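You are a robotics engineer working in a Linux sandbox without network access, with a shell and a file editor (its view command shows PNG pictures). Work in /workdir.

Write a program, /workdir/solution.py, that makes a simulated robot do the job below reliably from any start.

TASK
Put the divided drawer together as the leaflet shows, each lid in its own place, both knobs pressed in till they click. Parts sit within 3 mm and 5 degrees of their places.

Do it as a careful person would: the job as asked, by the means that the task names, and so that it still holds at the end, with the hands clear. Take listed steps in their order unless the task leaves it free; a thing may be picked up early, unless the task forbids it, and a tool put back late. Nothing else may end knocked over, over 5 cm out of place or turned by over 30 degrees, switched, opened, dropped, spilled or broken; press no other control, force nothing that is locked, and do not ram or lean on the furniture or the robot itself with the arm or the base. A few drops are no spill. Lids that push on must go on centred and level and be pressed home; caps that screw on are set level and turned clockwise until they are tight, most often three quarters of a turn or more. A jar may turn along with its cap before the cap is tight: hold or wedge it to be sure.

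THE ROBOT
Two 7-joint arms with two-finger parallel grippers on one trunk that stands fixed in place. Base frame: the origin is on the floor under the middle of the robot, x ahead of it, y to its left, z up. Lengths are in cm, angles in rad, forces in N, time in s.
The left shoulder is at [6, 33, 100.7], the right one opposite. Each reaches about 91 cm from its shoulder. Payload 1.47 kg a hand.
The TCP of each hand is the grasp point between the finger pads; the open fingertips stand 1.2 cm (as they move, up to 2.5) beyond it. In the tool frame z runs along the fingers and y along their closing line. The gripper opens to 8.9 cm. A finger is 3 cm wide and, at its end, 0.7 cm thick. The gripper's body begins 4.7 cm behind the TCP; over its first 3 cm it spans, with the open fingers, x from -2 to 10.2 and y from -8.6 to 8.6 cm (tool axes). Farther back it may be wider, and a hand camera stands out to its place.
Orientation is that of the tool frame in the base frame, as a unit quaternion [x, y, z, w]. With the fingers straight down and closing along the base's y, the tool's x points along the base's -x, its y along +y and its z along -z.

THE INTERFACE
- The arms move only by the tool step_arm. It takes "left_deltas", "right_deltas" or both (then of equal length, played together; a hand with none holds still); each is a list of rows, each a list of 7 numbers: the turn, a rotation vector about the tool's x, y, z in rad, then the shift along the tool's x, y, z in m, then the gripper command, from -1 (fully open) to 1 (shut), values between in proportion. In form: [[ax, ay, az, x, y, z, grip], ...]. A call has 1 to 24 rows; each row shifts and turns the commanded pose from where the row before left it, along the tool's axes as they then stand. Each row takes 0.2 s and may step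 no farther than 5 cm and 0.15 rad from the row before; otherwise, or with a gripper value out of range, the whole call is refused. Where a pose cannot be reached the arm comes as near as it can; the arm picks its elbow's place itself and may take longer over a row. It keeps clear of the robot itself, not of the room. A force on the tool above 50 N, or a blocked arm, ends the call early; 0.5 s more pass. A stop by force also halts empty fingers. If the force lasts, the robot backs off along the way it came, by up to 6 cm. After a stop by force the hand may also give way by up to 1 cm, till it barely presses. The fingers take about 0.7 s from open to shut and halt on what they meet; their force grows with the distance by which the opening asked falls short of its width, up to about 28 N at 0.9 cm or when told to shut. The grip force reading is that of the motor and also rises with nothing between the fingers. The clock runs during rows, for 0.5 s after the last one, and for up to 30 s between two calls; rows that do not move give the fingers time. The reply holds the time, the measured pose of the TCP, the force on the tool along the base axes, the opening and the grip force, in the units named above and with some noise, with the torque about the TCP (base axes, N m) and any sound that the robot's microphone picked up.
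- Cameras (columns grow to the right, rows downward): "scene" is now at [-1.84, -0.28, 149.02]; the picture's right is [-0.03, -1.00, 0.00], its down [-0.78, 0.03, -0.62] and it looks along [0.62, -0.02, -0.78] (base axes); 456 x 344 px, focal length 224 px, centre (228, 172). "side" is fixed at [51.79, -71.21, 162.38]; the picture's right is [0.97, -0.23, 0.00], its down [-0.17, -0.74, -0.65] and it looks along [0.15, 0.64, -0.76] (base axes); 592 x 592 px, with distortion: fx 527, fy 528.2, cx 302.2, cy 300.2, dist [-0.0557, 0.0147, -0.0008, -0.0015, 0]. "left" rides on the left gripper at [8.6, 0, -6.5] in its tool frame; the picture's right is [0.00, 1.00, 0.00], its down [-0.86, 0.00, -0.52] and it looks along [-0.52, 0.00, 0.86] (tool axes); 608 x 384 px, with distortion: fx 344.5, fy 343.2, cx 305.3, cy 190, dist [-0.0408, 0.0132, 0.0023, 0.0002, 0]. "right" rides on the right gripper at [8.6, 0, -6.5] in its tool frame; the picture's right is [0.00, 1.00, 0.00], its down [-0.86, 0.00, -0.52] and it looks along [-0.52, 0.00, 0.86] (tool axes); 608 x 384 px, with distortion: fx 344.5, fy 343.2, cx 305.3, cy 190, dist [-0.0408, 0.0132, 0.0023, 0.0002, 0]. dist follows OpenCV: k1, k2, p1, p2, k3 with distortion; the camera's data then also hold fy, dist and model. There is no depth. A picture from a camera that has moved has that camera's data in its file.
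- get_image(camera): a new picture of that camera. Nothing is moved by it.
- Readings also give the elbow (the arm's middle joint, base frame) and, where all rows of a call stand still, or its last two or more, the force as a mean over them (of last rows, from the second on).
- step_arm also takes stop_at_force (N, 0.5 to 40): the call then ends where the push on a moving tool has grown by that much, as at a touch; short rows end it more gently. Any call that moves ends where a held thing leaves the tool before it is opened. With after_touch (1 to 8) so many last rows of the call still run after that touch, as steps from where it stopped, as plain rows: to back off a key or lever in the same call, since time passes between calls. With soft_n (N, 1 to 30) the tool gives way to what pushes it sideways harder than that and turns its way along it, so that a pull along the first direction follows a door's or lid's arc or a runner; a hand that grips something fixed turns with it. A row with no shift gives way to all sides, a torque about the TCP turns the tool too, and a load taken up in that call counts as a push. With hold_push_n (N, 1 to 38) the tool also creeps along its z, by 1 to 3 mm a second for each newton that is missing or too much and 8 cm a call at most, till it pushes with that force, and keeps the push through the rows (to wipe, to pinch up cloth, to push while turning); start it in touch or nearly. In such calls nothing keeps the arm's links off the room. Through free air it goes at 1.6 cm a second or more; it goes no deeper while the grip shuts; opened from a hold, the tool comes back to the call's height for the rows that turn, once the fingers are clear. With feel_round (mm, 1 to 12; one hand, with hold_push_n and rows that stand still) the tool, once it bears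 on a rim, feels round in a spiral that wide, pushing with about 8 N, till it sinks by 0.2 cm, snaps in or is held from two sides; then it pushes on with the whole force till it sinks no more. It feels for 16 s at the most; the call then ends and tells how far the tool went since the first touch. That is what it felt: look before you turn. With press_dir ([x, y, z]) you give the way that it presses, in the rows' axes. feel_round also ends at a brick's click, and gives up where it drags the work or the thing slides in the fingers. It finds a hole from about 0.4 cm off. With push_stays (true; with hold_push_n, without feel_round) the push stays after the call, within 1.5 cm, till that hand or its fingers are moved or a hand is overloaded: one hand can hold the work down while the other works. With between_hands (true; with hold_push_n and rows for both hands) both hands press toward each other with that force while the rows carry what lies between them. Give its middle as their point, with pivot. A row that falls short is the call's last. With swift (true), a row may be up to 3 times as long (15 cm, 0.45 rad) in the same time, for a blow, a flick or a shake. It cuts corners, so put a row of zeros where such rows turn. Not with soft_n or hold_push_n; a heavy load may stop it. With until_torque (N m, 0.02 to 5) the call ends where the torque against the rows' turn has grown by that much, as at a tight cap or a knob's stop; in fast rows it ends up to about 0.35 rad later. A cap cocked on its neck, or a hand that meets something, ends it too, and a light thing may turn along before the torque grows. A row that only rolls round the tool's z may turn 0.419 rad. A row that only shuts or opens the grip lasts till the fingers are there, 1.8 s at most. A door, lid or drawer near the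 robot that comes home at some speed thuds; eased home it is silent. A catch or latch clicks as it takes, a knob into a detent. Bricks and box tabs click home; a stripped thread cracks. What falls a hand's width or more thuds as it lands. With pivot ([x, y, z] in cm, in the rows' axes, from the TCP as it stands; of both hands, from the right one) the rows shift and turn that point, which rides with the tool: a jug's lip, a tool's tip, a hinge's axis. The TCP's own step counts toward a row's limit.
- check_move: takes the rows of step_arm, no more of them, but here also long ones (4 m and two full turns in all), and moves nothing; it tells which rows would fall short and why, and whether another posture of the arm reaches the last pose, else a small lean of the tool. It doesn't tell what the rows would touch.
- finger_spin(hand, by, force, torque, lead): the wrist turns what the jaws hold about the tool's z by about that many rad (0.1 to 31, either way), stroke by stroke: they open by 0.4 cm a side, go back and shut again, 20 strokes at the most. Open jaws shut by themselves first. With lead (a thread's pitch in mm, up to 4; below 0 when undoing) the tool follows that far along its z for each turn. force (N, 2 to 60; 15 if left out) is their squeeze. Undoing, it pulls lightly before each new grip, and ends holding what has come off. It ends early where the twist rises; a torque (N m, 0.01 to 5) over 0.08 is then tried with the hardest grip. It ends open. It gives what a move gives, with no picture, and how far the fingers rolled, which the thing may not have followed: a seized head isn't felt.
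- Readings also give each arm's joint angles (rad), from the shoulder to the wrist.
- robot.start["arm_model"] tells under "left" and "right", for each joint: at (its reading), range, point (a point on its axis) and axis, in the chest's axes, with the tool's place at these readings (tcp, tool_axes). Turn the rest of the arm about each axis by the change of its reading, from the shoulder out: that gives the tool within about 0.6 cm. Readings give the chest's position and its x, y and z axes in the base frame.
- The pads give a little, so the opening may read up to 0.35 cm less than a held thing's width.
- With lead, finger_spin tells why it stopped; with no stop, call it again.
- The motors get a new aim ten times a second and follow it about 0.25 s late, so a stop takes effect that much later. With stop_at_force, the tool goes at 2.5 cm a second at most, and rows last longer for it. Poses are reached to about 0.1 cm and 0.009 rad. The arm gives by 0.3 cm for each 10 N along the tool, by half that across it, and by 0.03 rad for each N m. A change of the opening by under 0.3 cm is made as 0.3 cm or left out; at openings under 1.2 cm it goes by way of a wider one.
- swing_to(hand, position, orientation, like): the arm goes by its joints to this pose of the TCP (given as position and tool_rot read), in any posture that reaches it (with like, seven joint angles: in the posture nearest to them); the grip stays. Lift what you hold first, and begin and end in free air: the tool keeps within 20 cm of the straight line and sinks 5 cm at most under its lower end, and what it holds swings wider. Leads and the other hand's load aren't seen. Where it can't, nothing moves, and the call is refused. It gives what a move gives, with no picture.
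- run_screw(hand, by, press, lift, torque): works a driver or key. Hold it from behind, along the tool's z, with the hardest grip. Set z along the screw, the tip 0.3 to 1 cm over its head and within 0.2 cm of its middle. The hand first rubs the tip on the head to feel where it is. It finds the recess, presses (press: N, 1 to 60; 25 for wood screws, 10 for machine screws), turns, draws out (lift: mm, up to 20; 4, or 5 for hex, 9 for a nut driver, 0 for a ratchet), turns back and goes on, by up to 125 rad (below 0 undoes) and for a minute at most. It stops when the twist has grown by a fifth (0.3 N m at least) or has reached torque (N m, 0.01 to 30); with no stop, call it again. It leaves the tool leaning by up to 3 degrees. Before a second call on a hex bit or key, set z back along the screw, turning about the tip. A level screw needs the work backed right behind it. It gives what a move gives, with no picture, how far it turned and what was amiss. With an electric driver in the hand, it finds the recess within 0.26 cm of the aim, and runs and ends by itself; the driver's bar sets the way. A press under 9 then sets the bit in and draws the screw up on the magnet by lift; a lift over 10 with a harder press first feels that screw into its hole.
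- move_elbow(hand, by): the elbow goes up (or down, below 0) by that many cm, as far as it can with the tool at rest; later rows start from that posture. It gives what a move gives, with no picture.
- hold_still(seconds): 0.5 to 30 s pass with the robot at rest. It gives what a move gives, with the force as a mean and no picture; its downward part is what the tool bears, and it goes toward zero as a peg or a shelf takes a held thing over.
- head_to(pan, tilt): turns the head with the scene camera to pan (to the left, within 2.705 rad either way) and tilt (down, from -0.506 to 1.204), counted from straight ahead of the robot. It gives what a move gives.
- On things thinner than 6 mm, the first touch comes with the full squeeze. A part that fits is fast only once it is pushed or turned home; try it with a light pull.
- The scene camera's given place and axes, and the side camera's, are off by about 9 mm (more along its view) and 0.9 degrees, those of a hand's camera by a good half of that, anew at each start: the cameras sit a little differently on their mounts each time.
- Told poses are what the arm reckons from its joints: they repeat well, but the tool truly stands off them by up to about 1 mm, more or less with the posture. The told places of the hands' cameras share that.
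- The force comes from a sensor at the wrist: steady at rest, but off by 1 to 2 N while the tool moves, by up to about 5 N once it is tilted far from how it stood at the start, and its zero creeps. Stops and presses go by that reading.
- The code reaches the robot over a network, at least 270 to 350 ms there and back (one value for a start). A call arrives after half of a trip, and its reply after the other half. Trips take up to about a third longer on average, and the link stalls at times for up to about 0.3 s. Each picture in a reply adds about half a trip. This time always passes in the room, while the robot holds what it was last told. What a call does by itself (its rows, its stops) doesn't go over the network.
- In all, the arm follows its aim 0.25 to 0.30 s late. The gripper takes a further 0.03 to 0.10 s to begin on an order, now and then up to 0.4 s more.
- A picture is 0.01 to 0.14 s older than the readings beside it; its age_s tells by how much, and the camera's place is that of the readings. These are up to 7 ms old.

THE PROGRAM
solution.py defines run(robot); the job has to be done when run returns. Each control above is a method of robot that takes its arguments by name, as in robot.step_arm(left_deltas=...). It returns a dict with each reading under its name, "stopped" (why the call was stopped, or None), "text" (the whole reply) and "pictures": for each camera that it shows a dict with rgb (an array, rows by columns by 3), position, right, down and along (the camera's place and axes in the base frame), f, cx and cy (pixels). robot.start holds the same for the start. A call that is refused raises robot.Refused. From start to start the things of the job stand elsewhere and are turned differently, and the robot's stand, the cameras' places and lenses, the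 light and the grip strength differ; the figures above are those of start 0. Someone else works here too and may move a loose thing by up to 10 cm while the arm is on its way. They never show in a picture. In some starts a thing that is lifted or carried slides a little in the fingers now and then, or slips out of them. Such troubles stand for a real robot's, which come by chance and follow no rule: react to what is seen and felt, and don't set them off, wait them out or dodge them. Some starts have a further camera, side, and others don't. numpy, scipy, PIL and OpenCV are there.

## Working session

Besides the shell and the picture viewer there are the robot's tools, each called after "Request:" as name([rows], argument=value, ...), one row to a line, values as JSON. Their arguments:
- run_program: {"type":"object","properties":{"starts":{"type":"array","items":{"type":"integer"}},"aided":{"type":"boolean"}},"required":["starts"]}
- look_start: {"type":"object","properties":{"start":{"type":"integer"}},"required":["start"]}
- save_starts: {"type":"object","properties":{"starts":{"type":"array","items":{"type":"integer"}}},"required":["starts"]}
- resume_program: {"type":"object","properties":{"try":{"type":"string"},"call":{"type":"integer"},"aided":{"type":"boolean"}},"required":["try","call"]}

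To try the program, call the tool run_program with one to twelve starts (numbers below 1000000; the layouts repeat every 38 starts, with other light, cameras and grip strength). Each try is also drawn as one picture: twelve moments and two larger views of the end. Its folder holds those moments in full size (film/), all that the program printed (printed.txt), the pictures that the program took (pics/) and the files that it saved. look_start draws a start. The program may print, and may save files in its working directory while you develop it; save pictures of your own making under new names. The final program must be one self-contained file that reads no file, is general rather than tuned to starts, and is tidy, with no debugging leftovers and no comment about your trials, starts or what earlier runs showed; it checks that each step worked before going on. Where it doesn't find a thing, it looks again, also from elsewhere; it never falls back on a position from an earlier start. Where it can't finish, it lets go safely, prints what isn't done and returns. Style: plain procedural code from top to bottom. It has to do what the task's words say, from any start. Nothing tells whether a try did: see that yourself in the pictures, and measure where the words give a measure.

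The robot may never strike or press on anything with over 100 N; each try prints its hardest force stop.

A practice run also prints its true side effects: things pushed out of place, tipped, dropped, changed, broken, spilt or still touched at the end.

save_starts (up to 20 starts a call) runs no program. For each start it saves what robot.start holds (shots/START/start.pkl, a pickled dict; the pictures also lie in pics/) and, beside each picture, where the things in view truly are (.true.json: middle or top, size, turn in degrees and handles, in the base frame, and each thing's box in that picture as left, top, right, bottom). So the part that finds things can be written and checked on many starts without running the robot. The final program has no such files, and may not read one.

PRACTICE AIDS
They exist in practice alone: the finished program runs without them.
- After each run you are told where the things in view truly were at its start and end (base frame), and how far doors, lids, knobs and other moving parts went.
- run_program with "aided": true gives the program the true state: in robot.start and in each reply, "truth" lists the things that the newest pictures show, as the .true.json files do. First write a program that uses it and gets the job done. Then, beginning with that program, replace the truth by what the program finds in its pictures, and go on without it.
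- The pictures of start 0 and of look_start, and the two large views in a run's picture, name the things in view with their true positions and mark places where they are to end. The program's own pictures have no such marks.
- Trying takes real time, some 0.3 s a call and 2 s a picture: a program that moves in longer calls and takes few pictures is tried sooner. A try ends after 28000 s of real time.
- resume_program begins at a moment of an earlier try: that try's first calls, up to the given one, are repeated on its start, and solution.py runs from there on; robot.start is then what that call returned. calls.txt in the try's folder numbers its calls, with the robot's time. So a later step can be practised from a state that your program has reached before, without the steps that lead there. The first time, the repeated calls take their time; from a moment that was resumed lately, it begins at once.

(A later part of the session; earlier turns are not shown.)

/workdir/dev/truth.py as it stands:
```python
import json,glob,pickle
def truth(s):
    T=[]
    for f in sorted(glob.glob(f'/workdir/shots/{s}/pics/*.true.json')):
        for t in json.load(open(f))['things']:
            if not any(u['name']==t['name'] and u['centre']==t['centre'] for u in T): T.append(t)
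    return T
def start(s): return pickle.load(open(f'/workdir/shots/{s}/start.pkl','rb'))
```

```bash
cd /workdir; cat src/60_handling.py
```

```text
# ---------------------------------------------------------------- taking and carrying

def nudge(hand, *offsets, pace=0.15, rest=2, **options):
    """Shifts the tool by each of the offsets (base axes) from where it is, whatever it bears on."""
    return move(hand, *[shift(*offset) @ tool(hand) for offset in offsets], pace=pace, rest=rest, **options)


def touch(hand, offset, push=3.0, pace=0.15):
    """Moves by the offset until something pushes back. Tells whether it did."""
    stopped = nudge(hand, offset, pace=pace, rest=0, stop_at_force=push)
    if stopped and "left the tool" in stopped:
        raise Setback("the part left the fingers")
    return bool(stopped)


def pinch(width, tips, yaw=0.0, tilt=0.0):
    """The tool's pose with the middle of its fingertips at `tips`."""
    return shift(*tips) @ pointing(yaw, tilt) @ shift(z=-fingertip(width))


def grasps_of(thing):
    """The width to grip, and ways to grip as (cost, tool pose in the thing's frame)."""
    model = thing["model"]
    if "lid" in thing["name"]:
        return PEG, [(tilt / 6 + 0.3 * (yaw % 90 > 0), turn(z=yaw) @ pinch(
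            PEG, [0.025 * tilt, 0, LID_TOP + 0.25 + 1.55 * np.sin(np.radians(tilt))], 0, tilt))
            for yaw in range(0, 360, 15) for tilt in (0, 10, 18, 26, 34, 42)]
    if "knob" in thing["name"]:
        return KNOB, [(tilt / 6 + abs(lean) / 20, turn(x=lean) @ pinch(KNOB, [-0.1, 0, 0], 0, tilt) @ shift(z=1.1))
                      for tilt in (6, 12, 20, 28) for lean in (0, 15, 30, -15)]
    width, top = thickness(model), model["high"][2]
    middle = (model["low"][0] + model["high"][0]) / 2 * ("side" in thing["name"])
    return width, [(abs(tilt) / 8 + abs(along) / 2 + 3.3 - depth,
                    pinch(width, [middle + along, 0, top - depth / 2], yaw, tilt) @ shift(z=depth / 2))
                   for yaw in (0, 180) for tilt in (0, 8, 15, 22, 30, -8, -15, -22, -30)
                   for along in (0, -2.5, 2.5) for depth in (3.3, 2.5, 1.8)]


def plan_grasp(thing, goals, rise, margin=0.0):
    """The easiest (cost, hand, grasp, goal) that can take the thing, raise it and set it at one of the goals."""
    width, grasps = grasps_of(thing)
    here, options = place(thing), []
    for hand, (cost, grasp), goal in itertools.product(free_hands(), grasps, goals):
        spare = min(reach_left(hand, shift(z=z) @ T @ grasp) for T, z in ((here, 0), (here, 3), (goal, 0), (goal, rise)))
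        if spare > margin:
            cost += max(0, 2 - spare) + max(abs(roll(hand, T @ grasp)) for T in (here, goal)) / 120
            options.append((cost, hand, grasp, goal))
    for option in sorted(options, key=lambda option: option[0])[:150]:
        _, _, grasp, goal = option
        if room(here @ grasp, width + 1.6, [thing]) > 0.1 + margin / 2 * is_board(thing) and room(goal @ grasp, width + 0.8, [thing]) > 0.08:
            return option
    return None


def play_of(thing):
    """How far a thing may be off along and about its own axes, where it rests or is held."""
    held = thing["parent"] in HANDS
    if "knob" in thing["name"]:
        return [0.08, 0.04, 0.02, 0.01, 1.5, 0.5] if held else [0.03, 0.03, 0.01, 0.01, 0.2, 0.3]
    if "lid" in thing["name"]:
        return [0.2, 0.2, 0.15, 1.5, 1.5, 5] if held else ON_TABLE
    if held:
        return [0.1, 0.04, 0.01, 0.03, 0.03, 0.03]
    return [0.4, 0.2, 0.05, 0.4, 0.1, 0.5] if thing["parent"] else [0.5, 0.5, 0.02, 0.1, 0.05, 2]


def is_board(thing):
    return "lid" not in thing["name"] and "knob" not in thing["name"]


def level(T, z):
    return shift(T[0, 3], T[1, 3], z) @ turn(z=heading(T))


def centred(T, thing):
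    """A pose in the tool's frame, as the flat pads square it up."""
    if "lid" not in thing["name"]:
        across = T[:3, 1] * np.sign(T[1, 1])
        axis = np.cross(across, [0, 1, 0]) if is_board(thing) else np.cross(T[:3, 0], T[:3, 0] * [1, 0, 1])
        T = pose(rotation(axis) @ T[:3, :3], T[:3, 3])
    return shift(y=-T[1, 3]) @ T


def fit_in_hand(view, thing, T, reaches=(3, 2)):
    """Fits a held thing near a pose in the tool's frame: how well it then agrees with the picture, and its pose."""
    copy = body(thing["name"], thing["model"], T, thing["parent"])
    play = [0.03, 0.03, 0.06, 0.03, 0.15, 0.1] if is_board(thing) else play_of(thing)
    fit([view], [copy], [copy], [(copy, play)], reaches)
    return copy["detail"], copy["T"]


def follow_slide(view, thing):
    """Tells whether a held thing has sunk in the fingers since it was last seen, and if so notes by how much."""
    last, down = thing["seen in hand"], -view["hands"][thing["parent"]][2, :3]
    tries = [fit_in_hand(view, thing, shift(*(drop * down)) @ last) for drop in np.arange(0, 1.3, 0.12)]
    quality, T = max(tries, key=lambda entry: entry[0] - 0.08 * distance(entry[1], last))
    sunk = (T - last)[:3, 3] @ down
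    note("  in hand", round(tries[0][0], 2), round(quality, 2), sunk)
    if quality < tries[0][0] + 0.12 or sunk < 0.22:
        return False
    note("SLID", thing["name"], tw(inverse(last) @ T))
    thing["T"], thing["seen in hand"] = shift(*(sunk * down)) @ thing["T"], T
    return True


def way_out(thing):
    """The shifts that free a thing from what holds it."""
    T = place(thing)
    if "knob" in thing["name"]:
        return [apply(turn(y=-3, z=heading(T)), [-2, 0, 0])]
    if "side" in thing["name"] and thing.get("astray"):
        outward = 1.2 * np.sign(thing["home"][1, 3]) * T[:3, 1]
        return [outward, outward + [0, 0, 2.4]]
    return [[0, 0, 6.4 if thing.get("astray") else 2.4]]


def take(hand, thing, grasp):
    """Grips the thing, after a last look at it from just above."""
    width, stand = grasps_of(thing)[0], thing["parent"]
    set_opening(hand, OPEN)
    travel(hand, lifted(hand, shift(z=5) @ place(thing) @ grasp, 0))
    before = place(thing)
    free = [(thing, play_of(thing))]
    if stand is job.things["holder"]:
        stand["rest"] = level(stand["T"], TABLE)
        free.append((stand, [1, 1, 0.01, 0.02, 0.02, 2]))
    elif stand is job.things["bottom"]:
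        free += [entry for entry in drawer_play() if entry[0] is not thing]
    refine([look(hand)], [mover for mover, _ in free], free, (8, 5, 3, 2))
    note("take", thing["name"], hand, tw(inverse(before) @ place(thing)), thing["support"], thing["detail"], thing["seen"])
    thing["missing"] = True
    if thing["support"] < 0.5:
        raise Setback(f"the {thing['name']} is not where it was")
    target, thing["origin"] = place(thing) @ grasp, (stand, thing["T"])
    set_opening(hand, width + 1.6)
    go(hand, target @ shift(z=-3.5), rest=1)
    if move(hand, target, pace=0.5, stop_at_force=6):
        move(hand, target @ shift(z=-4), pace=1)
        raise Setback(f"the fingers met something at the {thing['name']}")
    set_opening(hand, 0)
    play(hand, [], rest=2)
    note("gripped", opening(hand), job.reading[hand + "_grasp_force"], force(hand))
    if abs(opening(hand) - width) > 0.35:
        set_opening(hand, width + 1.6)
        move(hand, target @ shift(z=-4), pace=1)
        raise Setback(f"the fingers did not close on the {thing['name']}")
    thing["T"], thing["parent"] = centred(inverse(tool(hand)) @ place(thing), thing), hand
    _, thing["seen in hand"] = fit_in_hand(look(hand), thing, thing["T"], (7, 4, 3, 2))
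    note("  first", _, tw(inverse(thing["T"]) @ thing["seen in hand"]))
    way = way_out(thing)
    thing["missing"] = thing["astray"] = False
    thing.pop("rest", None)
    if nudge(hand, *way, pace=0.4, rest=0, stop_at_force=15):
        raise Setback(f"the {thing['name']} does not come free")


def let_go(hand, parent=None):
    """Opens the fingers a little and draws them back, clear of the thing."""
    thing = held_by(hand)
    thing["T"], thing["parent"] = (inverse(place(parent)) if parent else np.eye(4)) @ place(thing), parent
    set_opening(hand, grasps_of(thing)[0] + 0.9)
    back = tool(hand) @ shift(z=-5)
    if move(hand, back, pace=0.8):
        move(hand, back, pace=0.8)
    set_opening(hand, OPEN)


def is_same(found, thing):
    """Whether a lid that was spotted has the wood of this one."""
    return "lid" not in thing["name"] or min(lids(), key=lambda lid: np.linalg.norm(lid["colour"] - found["colour"])) is thing


def find_again(thing, kind):
    """Looks for a lid or the bottom where it last lay, and then all over the table."""
    last = place(thing)[:3, 3] * [1, 1, 0] + [0, 0, TABLE]
    hand = job.busy if job.busy in free_hands() and np.linalg.norm(last - SHOULDERS[job.busy]) < 75 else nearer_hand(last)
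    nearby = ((view, last) for yaw in (0, 45) for view in look_at(hand, last, 36, bearing(hand, last) / 2 + yaw))
    for view, target in itertools.chain(nearby, table_views()):
        found = [other for other in spot_things(view, kind, target, 18, thing) if is_same(other, thing)]
        if found:
            thing["T"], thing["parent"] = min(found, key=lambda other: distance(other["T"], place(thing)))["T"], None
            thing["missing"] = False
            return
    raise Setback(f"the {thing['name']} was not found")


# ---------------------------------------------------------------- step 1: the bottom

def drawer_site():
    """Where the drawer is built: between the knobs' holder and the left rack, with its front to the robot."""
    holder, rack = job.things["holder"], job.things["left rack"]
    left, right = rack["T"][1, 3] + rack["model"]["low"][1], holder["T"][1, 3] + holder["model"]["high"][1]
    return shift(holder["T"][0, 3] + 4.5, (left + right) / 2 + 0.3, TABLE)


def work_area():
    return body("work area", solid([box((-13, 20), (-15.3, 15.3), (0, 7))], spacing=1.0), drawer_site())


def free_spots(thing):
    """Poses on the table, outside the work area, where the thing could be set down; those near the drawer first."""
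    site, holder, model = drawer_site(), job.things["holder"]["T"], thing["model"]
    left, right = (job.things[hand + " rack"]["T"][1, 3] for hand in HANDS)
    spots = grid(holder[0, 3] + np.array([-1.5, 18]), (right - 21, left + 17.5), TABLE, 1.5)
    obstacles = others(thing) + [work_area()]
    for spot in sorted(spots, key=lambda spot: np.linalg.norm((spot - site[:3, 3]) * [2, 1, 0])):
        for yaw in (0, 90) if is_board(thing) else (0,):
            T = shift(*spot) @ turn(z=yaw)
            corners = apply(T, model["corners"])
            if (corners[:, 0].min() > holder[0, 3] - 7 and right - 24 < corners[:, 1].min() and corners[:, 1].max() < left + 20.5
                    and gap(model, T, obstacles) > 2.0):
                yield [T @ turn(z=angle) for angle in range(0, 360, 180 if is_board(thing) else 90)]


def can_go_on(thing, spot, goals):
    """Whether a hand could take the thing from the spot to one of the goals."""
    return not goals or plan_grasp(dict(thing, T=spot, parent=None), goals, 7, 0.7)


def set_down(hand, spot):
    thing = held_by(hand)
    travel(hand, shift(z=1.2) @ spot @ inverse(thing["T"]))
    touch(hand, [0, 0, -1.8], 4)
    thing["T"] = inverse(tool(hand)) @ level(place(thing), TABLE)
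    let_go(hand)


def set_aside(thing, goals=()):
    """Moves a part to a free spot: out of the way, or to where the other hand can take it on to the goals."""
    for spots in free_spots(thing):
        plan = plan_grasp(thing, spots, 3)
        if plan and can_go_on(thing, plan[3], goals):
            _, hand, grasp, spot = plan
            note("aside", thing["name"], hand, tw(spot), plan[0])
            take(hand, thing, grasp)
            set_down(hand, spot)
            return find_part(thing)
    raise Setback(f"there is no spot to set the {thing['name']} down")


def bottom_fits(poses, margin=0.5):
    """Whether the bottom, led through the poses, stays on the table and clear of everything else."""
    bottom = job.things["bottom"]
    edge, rest = drawer_site()[0, 3] - 15, others(bottom)
    margin = min(margin, gap(bottom["model"], bottom["T"], rest) - 0.1)
    edge = min(edge, apply(bottom["T"], bottom["model"]["corners"])[:, 0].min() - 0.1)
    return all(apply(T, bottom["model"]["corners"])[:, 0].min() > edge and gap(bottom["model"], T, rest) > margin
               for T in reversed(poses))


def plan_stroke(poses, contacts, margin):
    """The easiest (hand, tool pose in the bottom's frame) among the contacts that can go through the poses."""
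    options = []
    for hand, (cost, contact) in itertools.product(free_hands(), contacts):
        spare = min(reach_left(hand, T @ contact) for T in (poses[0], poses[-1], shift(z=3) @ poses[0]))
        if spare > 0:
            options.append((cost + max(0, 3 - spare) + 0.5 * (hand != job.busy), hand, contact))
    for _, hand, contact in sorted(options, key=lambda option: option[0])[:12]:
        if all(gap(gripper_at(OPEN), T @ contact, others(job.things["bottom"])) > margin for T in poses[::2] + poses[-1:]):
            return hand, contact
    return None


def plan_drag(goal):
    """A drag of the bottom in a straight line, with the open fingers pressed on its top."""
    start = job.things["bottom"]["T"]
    poses = [start] + line(start, pose(start[:3, :3], goal), 2.0)
    contacts = [(tilt / 8 + np.hypot(x, y) / 4 + abs(wrap(yaw)) / 90, shift(x, y) @ turn(z=yaw - heading(start)) @
                 pinch(OPEN, [0, 0, FLOOR + 1.55 * np.sin(np.radians(tilt))], 0, tilt))
                for x, y in ((0, 0), (0, 6), (0, -6)) for yaw in range(-90, 91, 30) for tilt in (0, 12, 24, 36)]
    stroke = bottom_fits(poses, 0.2) and plan_stroke(poses, contacts, 0.5)
    return stroke and (*stroke, poses)


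def plan_turn(start, angle):
    """A turn of the bottom, with the open fingers pushing near one end of a long edge."""
    for side in (1, -1):
        pivot = shift(y=-21 * side * np.sign(angle))
        poses = [start @ pivot @ turn(z=a) @ inverse(pivot) for a in np.linspace(0, angle, int(abs(angle) / 2.5) + 2)]
        tips = [side * (BOTTOM_HALF[0] + 1.5), 7 * side * np.sign(angle), 0.35]
        contacts = [(0, pinch(OPEN, tips, yaw)) for yaw in (0, 180)]
        stroke = plan_stroke([start @ shift(x=0.7 * side)] + poses, contacts, 0.4)
        if stroke and bottom_fits(poses[::2] + poses[-1:]):
            yield (*stroke, [start @ shift(x=0.7 * side)] + poses)


def drag_bottom(hand, contact, poses):
    travel(hand, shift(z=1) @ poses[0] @ contact, rest=0)
    if not touch(hand, [0, 0, -1.6], 4, pace=0.2):
        raise Setback("the bottom is not where it was")
    play(hand, [], rest=3, hold_push_n=22)
    way = (poses[-1] - poses[0])[:3, 3]
    nudge(hand, way * (1 + 0.4 / np.linalg.norm(way)), pace=0.6, rest=1, hold_push_n=22)
    nudge(hand, [0, 0, 2], pace=0.7, rest=0)


def push_bottom(hand, contact, poses):
    travel(hand, shift(z=1.5) @ poses[0] @ contact, rest=0)
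    if move(hand, poses[0] @ contact, pace=0.3, stop_at_force=4):
        raise Setback("the bottom is not where it was")
    move(hand, *[T @ contact for T in poses[1:]], pace=0.6, rest=1, stop_at_force=12)
    move(hand, poses[-1] @ inverse(poses[1]) @ poses[0] @ contact, shift(z=2) @ tool(hand), pace=0.7)


def next_stroke(site):
    """The next push or drag that brings the bottom nearer to the site.

    It is turned the way that avoids its "barred" heading, at which the rack and the holder leave the least room.
    """
    bottom = job.things["bottom"]
    start, barred = bottom["T"], bottom.get("barred", -72)
    wanted = -((heading(start) - barred) % 180 + barred)
    if abs(wanted) > 2:
        middle = site[:3, 3] + [5, -1, 0]
        spots = sorted(around(middle, 6, TABLE, 2), key=lambda spot: np.linalg.norm(spot - start[:3, 3]))
        for most in (24, 16, 9, 5):
            angle = np.clip(wanted, -most, most)
            turns = list(plan_turn(start, angle)) or list(plan_turn(start, 0.65 * angle) if abs(angle) > 15 else [])
            if turns:
                return push_bottom, min(turns, key=lambda stroke: np.linalg.norm(stroke[2][-1][:3, 3] - middle))
            for spot in spots:
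                there = pose(start[:3, :3], spot)
                if distance(there, start) > 1.5 and bottom_fits([there], 1.0) and any(plan_turn(there, angle)):
                    drag = plan_drag(spot)
                    if drag:
                        return drag_bottom, drag
        if abs(wanted) > 15:
            bottom["barred"] = (heading(start) + 3 * np.sign(wanted)) % 180 - 180
    else:
        for goal in (site[:3, 3], site[:3, 3] + [6, 0, 0], [start[0, 3], site[1, 3], TABLE]):
            drag = np.linalg.norm(goal - start[:3, 3]) > 0.3 and plan_drag(goal)
            if drag:
                return drag_bottom, drag
    raise Setback("the bottom is hemmed in")


def lay_bottom():
    """Brings the bottom to the site, square to the racks, since it is too wide to be lifted."""
    bottom, site = job.things["bottom"], drawer_site()
    for lid in lids():
        if lid.get("missing"):
            find_again(lid, "lid")
        if gap(lid["model"], lid["T"], [work_area()]) < 0.3:
            set_aside(lid)
    for _ in range(36):
        find_again(bottom, "bottom")
        bottom["T"] = level(bottom["T"], TABLE) @ turn(z=wrap(heading(bottom["T"]), 180) - heading(bottom["T"]))
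        note("bottom at", tw(inverse(site) @ bottom["T"]), "cpu", time.process_time() - DEV["t0"])
        if abs(heading(bottom["T"])) < 2.5 and (np.abs(bottom["T"][:2, 3] - site[:2, 3]) < [0.8, 0.6]).all():
            bottom["home"] = np.eye(4)
            return
        stroke, plan = next_stroke(site)
        note("stroke", stroke.__name__, plan[0], tw(inverse(site) @ plan[2][-1]))
        stroke(*plan)
        bottom["T"] = plan[2][-1]
    raise Setback("the bottom could not be brought to its place")
```

```bash
cd /workdir; cat src/70_assembly.py src/90_run.py
```

```text
# ---------------------------------------------------------------- measuring the drawer
# A part that is in the drawer rides on the bottom, and has its "home" in the bottom's frame.

SIDES, ENDS = ("left side", "right side"), ("front", "back")
CLEAR = WALL_TOP + 1.6
RIMS = dict(back=[], front=[TAIL_TOP, FLOOR], long=[WALL_TOP],
            short=[WALL_TOP, FLOOR + DIVIDER_HEIGHT, FLOOR + DIVIDER_HEIGHT / 2])


def drawer_parts():
    return [job.things["bottom"]] + riders(job.things["bottom"])


def is_placed(thing):
    return thing["parent"] is not None and thing["parent"] is job.things.get("bottom") and not thing.get("astray")


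def seat(home, host_names):
    """Where a part belongs, going by the parts that are to hold it."""
    hosts = [job.things[name] for name in host_names]
    if len(hosts) == 1:
        return place(hosts[0]) @ inverse(hosts[0]["home"]) @ home
    spots = [[apply(inverse(host["home"]), home[:3, 3])[0], 0, host["model"]["high"][2]] for host in hosts]
    meant = np.array([apply(host["home"], spot) for host, spot in zip(hosts, spots)])
    found = np.array([apply(place(host), spot) for host, spot in zip(hosts, spots)])
    angles = [np.degrees(np.arctan2(*(pair[1] - pair[0])[1::-1])) for pair in (meant, found)]
    return shift(*found.mean(0)) @ turn(z=angles[1] - angles[0]) @ shift(*-meant.mean(0)) @ home


def drawer_play():
    bottom, *parts = drawer_parts()
    bottom["rest"] = level(bottom["T"], TABLE)
    return [(bottom, [0.5, 0.5, 0.15, 0.15, 0.15, 1.5])] + [(part, [0.12, 0.12, 0.02, 0.15, 0.05, 0.4]) for part in parts]


def drawer_support():
    parts = drawer_parts()
    return sum(part["support"] * part["seen"] for part in parts) / (sum(part["seen"] for part in parts) + 10)


def drawer_views(hand, away):
    """Looks at the drawer from one side after the other."""
    centre = apply(job.things["bottom"]["T"], [MIDDLE, 0, 4])
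    for yaw, lean in ((0, -15), (50, 5), (-50, -20), (0, 15)):
        yield from look_at(hand, centre, away, bearing(hand, centre) / 2 + yaw, lean)


def find_drawer():
    """Finds the drawer anew by the tops of its boards, in case it has been shifted."""
    bottom, *parts = drawer_parts()
    last, boards = level(bottom["T"], TABLE), [part for part in parts if is_board(part)]
    outlines = [face_outline(board["model"], board["T"], 8) for board in boards[:6]]
    outlines += [face_outline(bottom["model"])] * (len(boards) < 3)
    for view in drawer_views(nearer_hand(last[:3, 3]), 38):
        spots, yaws = around(last[:3, 3], 11, TABLE, 0.3), heading(last) + np.arange(-18, 19, 1.5)
        for _, bottom["T"] in search(view, outlines, spots, yaws, count=2):
            refine([view], drawer_parts(), drawer_play(), (6, 4, 3, 2))
            note("find drawer", _, tw(inverse(last) @ bottom["T"]), drawer_support())
            if drawer_support() > 0.7:
                return
        bottom["T"] = last
    raise Setback("the drawer was not found")


def sighting_pose(hand, target, spot):
    """A pose over the drawer, turned like the target, from which the camera sees the spot past the held part."""
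    aside = np.sign(target[:3, 1] @ (SHOULDERS[hand] - target[:3, 3]))
    T = lifted(hand, target, CLEAR)
    eye, ray = apply(T, CAMERA_MOUNT[:3, 3]), T[:3, :3] @ [-0.4, -0.3 * aside, 1]
    T = shift(*(spot - eye - ray * (spot - eye)[2] / ray[2])) @ T
    T[0, 3] = max(T[0, 3], min(target[0, 3], job.things["holder"]["T"][0, 3] - 2))
    return lifted(hand, T, CLEAR)


def sight(hand, goal, spots):
    """Measures the drawer and the held part together, with the tool turned as it will be at the goal.

    Most errors of the camera and the arm then cancel.
    """
    thing, views = held_by(hand), []
    spots = sorted(apply(goal, spots), key=lambda spot: np.linalg.norm(spot - tool(hand)[:3, 3]))
    for _ in range(8):
        travel(hand, sighting_pose(hand, goal @ inverse(thing["T"]), spots[len(views)]), CLEAR, rest=3)
        views.append(look(hand))
        if follow_slide(views[-1], thing):
            views = []
        if len(views) == len(spots):
            break
    else:
        raise Setback(f"the {thing['name']} keeps sliding in the fingers")
    before = [part["T"] for part in drawer_parts() + [thing]]
    free = [(thing, play_of(thing)), (job.mounts[hand], [0.003] * 3 + [0.005, 0.005, 0.1])]
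    refine(views, drawer_parts() + [thing], drawer_play() + free, (9, 5, 3, 2))
    note("  sight", drawer_support(), tw(inverse(before[0]) @ drawer_parts()[0]["T"]), "held", tw(inverse(before[-1]) @ thing["T"]), thing["support"])
    if drawer_support() < 0.55:
        raise Setback("the drawer is not where it was")


def is_home(thing, hosts):
    """Whether each end of the thing's top was seen at its place, going by the nearest part that holds it."""
    low, high = thing["model"]["low"], thing["model"]["high"]
    allowed = [0.9 if "knob" in thing["name"] else 0.3 if thing["name"] == "back" else 0.5, 0.45, 0.3]
    offsets = []
    for end in np.array([[low[0], 0, high[2]], [high[0], 0, high[2]]]):
        host = min(hosts, key=lambda name: np.linalg.norm(job.things[name]["home"][:3, 3] - apply(thing["home"], end)))
        offsets.append(apply(inverse(seat(thing["home"], [host])) @ place(thing), end) - end)
    note("  inspect", thing["name"], np.round(offsets[0], 2), np.round(offsets[1], 2), thing["support"], thing["seen"], drawer_support(), tw(job.things["bottom"]["T"])[[0, 1, 5]])
    return thing["support"] > 0.55 and (np.abs(offsets) < allowed).all()


def inspect(hand, thing, hosts):
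    """Checks on a part that was just put in; if it is not at home, it counts as astray."""
    views = []
    spread = [0.1, 0.1, 0.4, 0.3, 1, 0.5] if is_board(thing) else [0.3, 0.3, 0.02, 0.3, 0.3, 2]
    for view in itertools.islice(drawer_views(hand, 30), 3):
        views.append(view)
        thing["T"] = thing["rest"] = inverse(place(thing["parent"])) @ seat(thing["home"], hosts)
        free = [entry for entry in drawer_play() if entry[0] is not thing] + [(thing, spread)]
        refine(views, drawer_parts(), free, (9, 5, 3, 2))
        if is_home(thing, hosts):
            thing["rest"] = thing["home"]
            return
    del thing["rest"]
    thing["astray"], thing["missing"] = True, thing["support"] < 0.55
    raise Setback(f"the {thing['name']} does not sit in its place")


# ---------------------------------------------------------------- closing the joints

def load(hand):
    """The force and the torque (N cm) on the tool, along the base's axes."""
    return np.r_[force(hand), 100 * np.array(job.reading[hand + "_wrist_torque"])]


def hover(hand, goal):
    """Brings the held part to the goal in free air, and makes sure that it has not slid on the way."""
    thing = held_by(hand)
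    for _ in range(3):
        travel(hand, goal @ inverse(thing["T"]), CLEAR, rest=3)
        if not follow_slide(look(hand), thing):
            return
    raise Setback(f"the {thing['name']} keeps sliding in the fingers")


def slide_on(hand, goal):
    """Stands a side on the table next to the bottom and slides its groove over the bottom's tongue."""
    thing = held_by(hand)
    inward = -np.sign(thing["home"][1, 3]) * goal[:3, 1] * [1, 1, 0]
    goal = goal @ shift(x=-0.12)
    hover(hand, shift(*(-0.9 * inward + [0, 0, 1.0])) @ goal)
    target = goal @ inverse(thing["T"])
    if not touch(hand, [0, 0, -1.9], 7) or tool(hand)[2, 3] - target[2, 3] > 0.8:
        raise Setback(f"the {thing['name']} does not stand on the table")
    note("  on table", tw(inverse(target) @ tool(hand)), load(hand))
    nudge(hand, 1.2 * inward, 0.93 * inward, pace=0.12)
    note("  slid", tw(inverse(target) @ tool(hand)), load(hand))


def sweep(hand, goal, push, tries):
    """Rubs a board that rests on a rim to and fro, across and then along, so that it drops in.

    If it bears on one end only, that end is swung about the other one.
    """
    start, half, width = tool(hand), held_by(hand)["model"]["high"][0], 0.24 + 0.07 * tries
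    bears = apply(inverse(goal), start[:3, 3])[0] - push[3:] @ goal[:3, 1] / max(push[2], 1.0)
    note("    bears", bears)
    if abs(bears) > 0.45 * half:
        pivot = goal @ shift(x=-np.sign(bears) * half)
        across = [pivot @ turn(z=np.degrees(side * width / (2 * half))) @ inverse(pivot) @ start for side in (1, -1)]
    else:
        across = [shift(*(side * width * goal[:3, 1])) @ start for side in (1, -1)]
    along = [shift(*(side * width * goal[:3, 0])) @ start for side in (1, -1)]
    if tries % 3 == 2:
        way = [start, across[0], along[0], across[1], along[1], across[0], start]
    else:
        way = [start, across[0], start, across[1], start, along[0], start, along[1], start]
    play(hand, [between(a, b, share) for a, b in zip(way, way[1:]) for share in (0.5, 1)], rest=3)


def start_tail(hand, goal, side, free):
    """Starts one of the back's tails in its slot.

    The loose side would follow any rubbing along the back, so a tail that catches is lifted and aimed anew.
    """
    thing, end = held_by(hand), np.sign(side["home"][1, 3])
    shoulder = np.array([end * INNER_WIDTH / 2, 0, 0])
    mouth = apply(seat(thing["home"], [side["name"]]), shoulder + [0, 0, WALL_TOP - FLOOR])
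    along, across = -end * goal[:3, 0], goal[:3, 1]

    def caught():
        push = load(hand) - free
        note("  tail", side["name"], apply(inverse(goal), apply(place(thing), shoulder)) - apply(inverse(goal), mouth), push)
        return -end * push[3:] @ across > 13

    for play_, aside in ((0.1, 0), (0.24, 0), (0, 0), (0.1, 0.15), (0.1, -0.15), (0.36, 0), (-0.12, 0), (0.24, 0.15), (0.24, -0.15)):
        for height in [0.35] + list(np.arange(0.12, -0.55, -0.13)):
            aim = mouth + play_ * along + aside * across + [0, 0, height]
            nudge(hand, aim - apply(place(thing), shoulder), rest=3)
            if height < 0.3 and caught():
                nudge(hand, 0.22 * across, -0.22 * across, [0, 0, 0], pace=0.11, rest=3)
                if caught():
                    break
        else:
            return
        nudge(hand, [0, 0, 0.3], rest=0)
    raise Setback(f"the back does not go into the {side['name']}")


def start_back(hand, goal):
    """Slants the back a little, so that its tails enter one after the other. Returns the load in free air."""
    sides = sorted((job.things[name] for name in SIDES), key=lambda side: -abs(apply(side["T"], [INNER_DEPTH / 2, 0, 0])[1]))
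    slant = 2.2 * np.sign(sides[0]["home"][1, 3])
    hover(hand, goal @ shift(z=WALL_TOP - FLOOR + 1.3) @ turn(y=slant))
    free = load(hand)
    for side in sides:
        start_tail(hand, goal, side, free)
    here = inverse(goal) @ place(held_by(hand))
    move(hand, goal @ shift(here[0, 3] / 2, 0, here[2, 3]) @ inverse(held_by(hand)["T"]), pace=0.1, rest=3)
    return free


def slide_down(hand, goal):
    """Lowers a board into its grooves, in short steps where its foot passes a rim.

    A few newtons on one end would turn a long board in the fingers, so each step is felt at rest.
    """
    thing = held_by(hand)
    rises = [rim - thing["home"][2, 3] for rim in RIMS[thing["name"].split()[0]]]
    if thing["name"] == "back":
        free = start_back(hand, goal)
    elif thing["name"] == "front":
        hover(hand, shift(*(-0.25 * goal[:3, 1] + [0, 0, WALL_TOP + 0.7])) @ goal)
        above = shift(z=rises[0] + 0.5) @ goal @ inverse(thing["T"])
        go(hand, shift(*(-0.25 * goal[:3, 1])) @ above, above, pace=0.2, rest=3, stop_at_force=6)
        free = load(hand)
    else:
        hover(hand, shift(z=rises[0] + 0.8) @ goal)
        free = load(hand)
    note("  over", tw(inverse(goal) @ place(thing)))
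    stuck_at, tries = np.inf, 0
    for _ in range(80):
        height, push = place(thing)[2, 3] - goal[2, 3], load(hand) - free
        if push[2] > 2 or np.linalg.norm(push[3:5]) > 14: note("  step", tw(inverse(goal) @ place(thing)), push)
        if push[2] < 3.5 and np.linalg.norm(push[3:5]) < 17:
            rise = max([rise for rise in rises if rise < height + 0.5] + [0])
            if height > rise + 1.1:
                if touch(hand, [0, 0, rise + 0.7 - height], 5, pace=0.25):
                    rises.append(place(thing)[2, 3] - goal[2, 3])
                play(hand, [], rest=2)
            else:
                nudge(hand, [0, 0, -0.17], rest=3)
            continue
        tries, stuck_at = tries + 1 if stuck_at - height < 0.3 else 0, height
        if height < 0.3 or height < 0.85 and tries == 2:
            return
        if tries == 6:
            break
        sweep(hand, goal, push, tries)
    raise Setback(f"the {thing['name']} does not go down its grooves")


def set_lid(hand, goal):
    thing = held_by(hand)
    hover(hand, shift(z=1.6) @ goal)
    landed = touch(hand, [0, 0, -2.3], 5)
    follow_slide(look(hand), thing)
    note("  lid", tw(inverse(goal) @ place(thing)), load(hand))
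    if not landed or place(thing)[2, 3] > goal[2, 3] + 0.35:
        raise Setback(f"the {thing['name']} does not go into its cell")


def push_drawer_back():
    """Pushes the drawer by its front until the fingers have room at the knobs' holder.

    That also brings the front up against the bottom.
    """
    bottom, front = job.things["bottom"], job.things["front"]
    way = job.things["holder"]["T"][0, 3] + 1.0 - place(front)[0, 3]
    if way > 1.0:
        start = pinch(OPEN, apply(place(front), [0, -FRONT_WALL / 2 - 2.8, 2.5]), 0, 12)
        hand = nearer_hand(start[:3, 3])
        travel(hand, start, rest=0)
        nudge(hand, [way + 1.3, 0, 0], pace=0.4, stop_at_force=12)
        bottom["T"] = shift(x=tool(hand)[0, 3] - start[0, 3] - 1.3) @ bottom["T"]
        nudge(hand, [-1.5, 0, 0], pace=0.8, rest=0)
        find_drawer()
        if job.things["holder"]["T"][0, 3] - place(front)[0, 3] > 0.5:
            raise Setback("the drawer does not slide back")


def set_knob(hand, goal):
    """Slips a knob's peg into its hole; it goes in more easily than the drawer slides on the table."""
    knob, inward = held_by(hand), goal[:3, 0]
    knob["tries"] = knob.get("tries", -1) + 1
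    aim = [(0, 0), (0, 0.17), (0, -0.17), (0.17, 0), (-0.17, 0)][knob["tries"] % 5]
    hover(hand, goal @ shift(-2.0, *aim))
    target = goal @ shift(0, *aim) @ inverse(knob["T"])
    go(hand, shift(*(-1.45 * inward)) @ target, pace=0.2, rest=3)
    free, pushes = force(hand), []
    for depth in (-0.95, -0.7, -0.45, 0.4):
        move(hand, shift(*(depth * inward)) @ target, pace=0.12, rest=3)
        pushes.append((free - force(hand)) @ inward)
        note("  knob", tw(inverse(goal) @ place(knob)), force(hand) - free)
        if len(pushes) == 3 and min(pushes[1:]) > 1.9:
            break
    if len(pushes) == 3 or pushes[3] < min(pushes[1:3]) + 1.0:
        nudge(hand, -2.2 * inward, pace=0.3, rest=0)
        raise Setback(f"the {knob['name']} misses its hole")
    job.things["bottom"]["T"] = shift(*(0.3 * inward)) @ job.things["bottom"]["T"]


def press_knob(knob):
    """Squeezes a knob till it clicks, with one finger on its head and the other inside the drawer.

    The fingers close a little behind its middle, so that they never draw the front off the bottom.
    """
    span = KNOB_COLLAR - KNOB_END + FRONT_WALL
    tips = apply(seat(knob["home"], ["front"]), [KNOB_END + span / 2 + 0.25, 0, -1.0])
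    yaw = heading(job.things["bottom"]["T"])
    hand, target = max(((hand, pinch(span, tips, yaw + side)) for hand in free_hands() for side in (90, -90)),
                       key=lambda option: min(reach_left(*option), 8) + (option[0] == job.busy))
    set_opening(hand, span + 2.6)
    travel(hand, target)
    heard = []
    for width in (span + 0.8, span + 0.3, 0):
        set_opening(hand, width)
        heard.append(job.reading.get("heard"))
        play(hand, [], rest=3)
        heard.append(job.reading.get("heard"))
        note("  squeeze", width, opening(hand), job.reading[hand + "_grasp_force"], force(hand), str(heard))
    set_opening(hand, span + 1.4)
    nudge(hand, [0, 0, 6], pace=1, rest=0)
    set_opening(hand, OPEN)
    if not any(sound in str(heard) for sound in ("snap", "click")):
        raise Setback(f"the {knob['name']} has not clicked")


# ---------------------------------------------------------------- putting the parts in

def steps():
    """The leaflet's steps 2 to 7: the parts, their homes in the drawer and the parts that hold them."""
    yield ["left side"], [shift(MIDDLE, (INNER_WIDTH + WALL) / 2)], ["bottom"]
    yield ["right side"], [shift(MIDDLE, -(INNER_WIDTH + WALL) / 2)], ["bottom"]
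    yield ["back"], [shift(MIDDLE + (INNER_DEPTH + WALL) / 2, 0, FLOOR) @ turn(z=90)], SIDES
    yield ["front"], [shift(MIDDLE - (INNER_DEPTH + FRONT_WALL) / 2) @ turn(z=-90)], SIDES
    for _ in ROWS:
        yield (["long divider 1", "long divider 2"],
               [shift(MIDDLE + x, 0, FLOOR) @ turn(z=yaw) for x in ROWS for yaw in (90, -90)], SIDES)
    for k, y in enumerate(COLUMNS[::-1]):
        yield [f"short divider {k + 1}"], [shift(MIDDLE, y, FLOOR) @ turn(z=yaw) for yaw in (0, 180)], ENDS
    for name, y in (("maple lid", 0), ("walnut lid", PITCH), ("cherry lid", -PITCH)):
        yield [name], [shift(MIDDLE, y, FLOOR + DIVIDER_HEIGHT - LID_PLUG) @ turn(z=yaw) for yaw in range(0, 360, 90)], SIDES


def find_part(thing):
    if "lid" in thing["name"]:
        return find_again(thing, "lid")
    if thing.get("missing") and thing["parent"] is None:
        raise Setback(f"the {thing['name']} is lost")


def fetch(things, homes, hosts):
    """Takes the handiest of the parts, and gives it the handiest of the homes that are still free."""
    homes = [home for home in homes if all(distance(home, part["home"]) > 1 for part in drawer_parts() if is_placed(part))]
    goals = [seat(home, hosts) for home in homes]
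    things = [thing for thing in things if thing.get("astray") or thing.get("missing")] or things
    for thing in things:
        if thing.get("missing"):
            find_part(thing)
    for _ in range(2):
        plans = [(plan, thing) for thing in things for plan in [plan_grasp(thing, goals, 7)] if plan]
        if plans or "knob" in things[0]["name"]:
            break
        set_aside(things[0], goals)
    if not plans:
        raise Setback(f"the {things[0]['name']} is out of reach")
    (_, hand, grasp, goal), thing = min(plans, key=lambda entry: entry[0][0])
    thing["home"] = next(home for home, other in zip(homes, goals) if other is goal)
    note("PUT", thing["name"], hand, _, tw(grasp), tw(thing["home"]))
    if job.busy == hand:
        park(hand)
    take(hand, thing, grasp)
    return thing


def put_in(names, homes, hosts):
    """Puts one of the named parts in its place and returns it. It may be in a hand from an earlier try."""
    bottom = job.things["bottom"]
    things = [job.things[name] for name in names if not is_placed(job.things[name])]
    thing = next((thing for thing in things if thing["parent"] in HANDS), None) or fetch(things, homes, hosts)
    hand, name, low, high = thing["parent"], thing["name"], thing["model"]["low"], thing["model"]["high"]
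    if "side" in name:
        spots, close = [[0, 0, FLOOR]], slide_on
    elif "lid" in name:
        spots, close = [[0, 0, 0]], set_lid
    elif "knob" in name:
        spots, close = [[KNOB_TIP, 0, WALL_TOP - HOLE_HEIGHT]], set_knob
    else:
        spots, close = [[low[0], 0, high[2]], [high[0], 0, high[2]]], slide_down
    sight(hand, seat(thing["home"], hosts), spots)
    close(hand, seat(thing["home"], hosts))
    let_go(hand, bottom)
    inspect(hand, thing, hosts)
    return thing


# ---------------------------------------------------------------- the job

def begin(robot):
    job.__dict__.clear()
    job.robot, job.reading, job.busy = robot, robot.start, None
    job.grips = {hand: -1.0 for hand in HANDS}
    job.mounts = {hand: dict(body("mount", None, np.eye(4)), rest=np.eye(4)) for hand in HANDS}
    job.offsets = {hand: [] for hand in HANDS}
    job.models, job.grippers, job.things = make_models(), {}, {}


def back_off():
    """Lifts the working hand slowly out of what it was doing, sees if it still holds its part, and parks it."""
    hand = job.busy
    if hand is None:
        return
    rise = TABLE + CLEAR - lowest(hand, tool(hand))
    if rise > 0:
        nudge(hand, [0, 0, rise], pace=0.5, rest=0, stop_at_force=20)
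    thing = held_by(hand)
    if thing and opening(hand) < 0.3:
        thing["T"], thing["parent"], thing["missing"] = level(place(thing), TABLE), None, True
    if not held_by(hand):
        set_opening(hand, OPEN)
    park(hand)


def recover():
    back_off()
    if "home" in job.things.get("bottom", {}):
        if len(drawer_parts()) > 1:
            find_drawer()
        else:
            lay_bottom()


def insist(step, *arguments):
    """Does a step; after a setback, backs off, finds the drawer anew and tries again."""
    for attempt in range(6):
        try:
            if attempt:
                recover()
            return step(*arguments)
        except Setback as setback:
            note("SETBACK", setback)
            trouble = setback
    raise trouble


def put_back(hand):
    """Returns a held part to where it was taken from."""
    thing = held_by(hand)
    stand, T = thing["origin"]
    target = (place(stand) if stand else np.eye(4)) @ T @ inverse(thing["T"])
    travel(hand, shift(*way_out(thing)[-1]) @ target)
    move(hand, target, pace=0.2, stop_at_force=6)
    let_go(hand)
    park(hand)


def give_up(trouble):
    left = [name for name, thing in job.things.items() if name not in ("bottom", "holder", "leaflet") and "rack" not in name
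            and (not is_placed(thing) or "knob" in name and not thing.get("clicked"))]
    print(f"Not finished: {trouble}. Not in place: {', '.join(left) or 'all parts'}.")
    try:
        back_off()
        for hand in HANDS:
            if held_by(hand):
                put_back(hand)
    except (Setback, job.robot.Refused) as setback:
        print(f"The hands could not be cleared: {setback}.")


def build():
    for hand in HANDS:
        insist(unwind, hand)
    for hand in HANDS:
        insist(find_rack, hand)
    insist(find_leaflet)
    for hand in HANDS:
        insist(calibrate, hand)
    insist(find_loose_parts)
    checkpoint("survey")
    insist(lay_bottom)
    checkpoint("bottom")
    for step in steps():
        insist(put_in, *step)
        checkpoint(f"s{len(drawer_parts()) - 2}")
    insist(push_drawer_back)
    face = MIDDLE - INNER_DEPTH / 2 - FRONT_WALL
    for _ in KNOBS:
        knob = insist(put_in, KNOBS, [shift(face - KNOB_COLLAR, y, HOLE_HEIGHT) for y in (PITCH, -PITCH)], ["front"])
        insist(press_knob, knob)
        knob["clicked"] = True
        checkpoint(f"s{len(drawer_parts()) - 2}")
    insist(back_off)


def run(robot):
    begin(robot)
    try:
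        build()
        print("The drawer is put together.")
    except (Setback, robot.Refused) as trouble:
        give_up(trouble)
```

```bash
cd /workdir; cat dev/t9.py dev/t7.py dev/hook.py
```

```text
# offline: does every step have a plan in every layout?
exec(open('/workdir/dev/t7.py').read().split("if __name__")[0])
for s in map(int,sys.argv[1:]) if sys.argv[1:] else range(38):
    setup(s); site=drawer_site(); out=[]; t0=time.time()
    for name, y in zip(KNOBS, (2.6, -2.6)): add(name, shift(-1.94, y, 2.74) @ turn(y=-6), job.things["holder"])
    take=lambda *a:None; travel=lambda *a,**k:None; touch=lambda *a,**k:True; set_down=lambda *a:None; find_again=lambda *a:None; park=lambda *a:None
    def note(*a):
        if a[0]=='aside':
            t=job.things[a[1]]; t['T']=from_twist(np.r_[a[3][:3],np.radians(a[3][3:])]); t['parent']=None
            if 'lid' not in a[1] or 'home' in job.things['bottom']: out.append(f"ASIDE{a[1][:3]}:{a[2][0]}({a[3][0]-site[0,3]+38.5:.0f},{a[3][1]-site[1,3]+10.8:.0f},{a[3][5]:.0f})c{a[4]:.1f}")
        if a[0]=='PUT': out.append(f"{a[1][:1]}{a[1].split()[-1][:1]}:{a[2][0]}{a[3]:.0f}")
    for lid in lids():
        if gap(lid["model"], lid["T"], [work_area()]) < 0.3: set_aside(lid)
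    B=job.things['bottom']; B['T']=site; B['home']=np.eye(4)
    def do(names,homes,hosts):
        try:
            t=fetch([job.things[n] for n in names if not is_placed(job.things[n])],homes,hosts); t['astray']=False; t['T'],t['parent']=t['home'],B
        except Setback as e: out.append('FAIL '+str(e))
    for step in steps(): do(*step)
    B['T']=shift(x=5.5)@B['T']@turn(z=2); face = MIDDLE - INNER_DEPTH / 2 - FRONT_WALL
    for _ in KNOBS: do(KNOBS, [shift(face - KNOB_COLLAR, y, HOLE_HEIGHT) for y in (PITCH, -PITCH)], ["front"])
    print(s,f'{time.time()-t0:.0f}s',' '.join(out),flush=True)
# offline: simulate the bottom planner on all layouts with true poses
exec(open('/workdir/dev/off.py').read())
sys.path.insert(0,'/workdir/dev')
from truth import *
LEAF=pickle.load(open('/workdir/dev/leaf.pkl','rb'))
def setup(s):
    T=truth(s); fr=[t for t in T if 'front' in t['name']][0]['centre']; tx,ty=fr[0]-47,fr[1]-47
    job.things={}; set_hands({h:parking(h) for h in HANDS}); job.busy=None
    for h,c in (('left',(47,38)),('right',(50,-25.5))):
        half,slots=RACKS[h]; r=add(h+' rack',shift(c[0]+tx,c[1]+ty,74),model=rack_model([(y,thickness(model_for(k))) for k,y,_ in slots],half))
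        for name,y,yaw in slots: add(name,shift(0,y,RACK_FLOOR)@turn(z=yaw),r)
    add('holder',shift(34+tx,-10.5+ty,74)); add('leaflet',shift(-1.5,0,2.3)@LEAF[s])
    for t in T:
        if 'lid' in t['name']: add(t['name'],shift(*t['centre'][:2],74)@turn(z=t['yaw']))
        if 'bottom' in t['name']: add('bottom',shift(*t['centre'][:2],74)@turn(z=wrap(t['yaw']-90,180)))
if __name__=='__main__':
  for s in map(int,sys.argv[1:]) if sys.argv[1:] else range(38):
    setup(s); site=drawer_site(); out=[]; t0=time.time()
    take=lambda *a:None; travel=lambda *a,**k:None; touch=lambda *a,**k:True; let_go=lambda *a:None; find_again=lambda *a:None
    def note(*a):
        if a[0]=='aside': job.things[a[1]]['T']=from_twist(np.r_[a[3][:3],np.radians(a[3][3:])]); out.append(f"{a[1][:3]}:{a[2][0]}({a[3][0]-site[0,3]+38.5:.0f},{a[3][1]-site[1,3]+10.8:.0f})c{a[4]:.1f}")
        if a[0]=='stroke': out.append(f"{a[1][0]}{a[2][0]}({a[3][0]:.0f},{a[3][1]:.0f},{a[3][5]:.0f})")
    def drag_bottom(h,*a): job.busy=h
    def push_bottom(h,*a): job.busy=h
    try: lay_bottom()
    except Setback as e: out.append('FAIL '+str(e))
    print(s,f'{time.time()-t0:.0f}s',' '.join(out))
# ---- development hooks (not part of the final program)
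import pickle, time, os
np.set_printoptions(precision=3, suppress=True, linewidth=200)
def tw(T):
    t = to_twist(T); return np.r_[t[:3], np.degrees(t[3:])]
DEV = dict(calls=0, t0=time.process_time())
def note(*a):
    print(f"[{DEV['calls']}]", *[round(float(x), 3) if isinstance(x, (float, np.floating)) else np.array(x) if isinstance(x, list) else x for x in a], file=DEV.get('out') or open('log.txt', 'a'))
class Counting:
    def __init__(s, r): s._r = r; s.start = r.start; s.Refused = r.Refused
    def __getattr__(s, n):
        f = getattr(s._r, n)
        def g(**k):
            DEV['calls'] += 1
            r = f(**k)
            if r.get('stopped'): note('STOP', n, r['stopped'][:150])
            t = r.get('text', '')
            for h in HANDS:
                if (h + '_deltas' in k or k.get('hand') == h) and h + '_elbow' in r:
                    print(DEV['calls'], n, h, np.round(r[h + '_position']), np.round(r[h + '_joint angles'], 2), np.round(r[h + '_elbow']), file=open('joints.txt', 'a'))
            for l in t.split('\n'):
                if 'out of reach' in l or 'sound' in l.lower() or 'click' in l.lower() or 'thud' in l.lower() or 'heard' in l.lower(): note('SOUND', l[:200])
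            return r
        return g
def things_state():
    return {n: (t['T'].copy(), t['parent']['name'] if isinstance(t['parent'], dict) else t['parent']) for n, t in job.things.items()}
_look = look
def dump_view(v):
    pickle.dump(dict(hand=v['hand'], told=v['told'], hands=v['hands'], mount=v['mount']['T'], error=v['error']['T'], opening=v['opening'], things=things_state()), open(f"view{v['n']:03d}.pkl", 'wb'))
def look(hand):
    v = _look(hand); v['n'] = DEV['calls']; v['opening'] = opening(hand)
    dump_view(v)
    return v
_refine = refine
def refine(views, *a, **k):
    r = _refine(views, *a, **k)
    for v in views:
        if 'n' in v: dump_view(v)
    return r
def checkpoint(name):
    d = {k: v for k, v in job.__dict__.items() if k not in ('robot', 'reading', 'models', 'grippers')}
    pickle.dump((DEV['calls'], d), open(f'ck_{name}.pkl', 'wb')); note('CHECKPOINT', name, 'cpu', time.process_time() - DEV['t0'], 'robot time', job.reading['time_s'])
def restore(robot, path):
    begin(robot)
    n, d = pickle.load(open(path, 'rb')); job.__dict__.update(d); DEV['calls'] = n
    for t in job.things.values():
        if 'rack' not in t['name']: t['model'] = model_for(t['name'])
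def show(*names):
    for n, t in job.things.items():
        if not names or n in names: note('   ', n, tw(place(t)), round(t.get('support', -1), 2))

_begin = begin
def begin(robot):
    _begin(robot if isinstance(robot, Counting) or not hasattr(robot, 'step_arm') else Counting(robot))
```

```bash
cd /workdir; time python3 dev/t9.py 7 16 5; python3 - <<'E'
import sys
sys.path.insert(0,'/workdir/dev')
from truth import *
for t in truth(7): print(t['name'],t['centre'],t.get('yaw'))
E
```

```text
7 60s ls:l0 rs:r0 bb:l1 ff:l0 l1:l0 l2:l1 s1:r0 s2:r0 s3:r0 s4:r0 ml:r0 wl:r0 FAIL there is no spot to set the cherry lid down lk:r1 rk:r1
16 6s ls:l0 rs:r2 bb:l1 ff:l1 l1:l1 l2:l1 ASIDEsho:l(37,36,90)c6.1 s1:l1 ASIDEsho:r(48,-9,0)c2.1 s2:l3 s3:r4 s4:r3 ml:r5 wl:r6 cl:l2 lk:l1 rk:l1
5 4s ls:l0 rs:r1 bb:l1 ff:l1 l1:l1 l2:l1 ASIDEsho:r(42,-15,90)c1.6 s1:l4 s2:r4 s3:r3 s4:r1 ml:r3 wl:l3 cl:l2 lk:l1 rk:r1
drawer bottom [55.1, 2.4, 74.5] 124.0
left drawer side [62.7, 23.5, 78.1] -90.0
right drawer side [65.7, -21.5, 78.1] -90.0
drawer back [62.0, 37.0, 77.6] 0.0
oak drawer front [62.0, 42.0, 78.1] 0.0
long divider [62.0, 32.5, 76.6] 0.0
long divider [62.0, 28.0, 76.6] 0.0
short divider [65.0, -26.0, 76.6] 0.0
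short divider [65.0, -30.5, 76.6] 0.0
short divider [65.0, -35.0, 76.6] 0.0
short divider [65.0, -39.5, 76.6] 0.0
walnut lid [64.4, -51.2, 75.3] -74.0
maple lid [47.3, -33.5, 75.3] 67.0
cherry lid [77.0, 6.7, 75.3] 78.0
walnut knob [48.1, -12.9, 76.9] -90.0
walnut knob [48.1, -18.1, 76.9] -90.0
real	1m10.825s
user	1m10.895s
sys	0m0.088s
```

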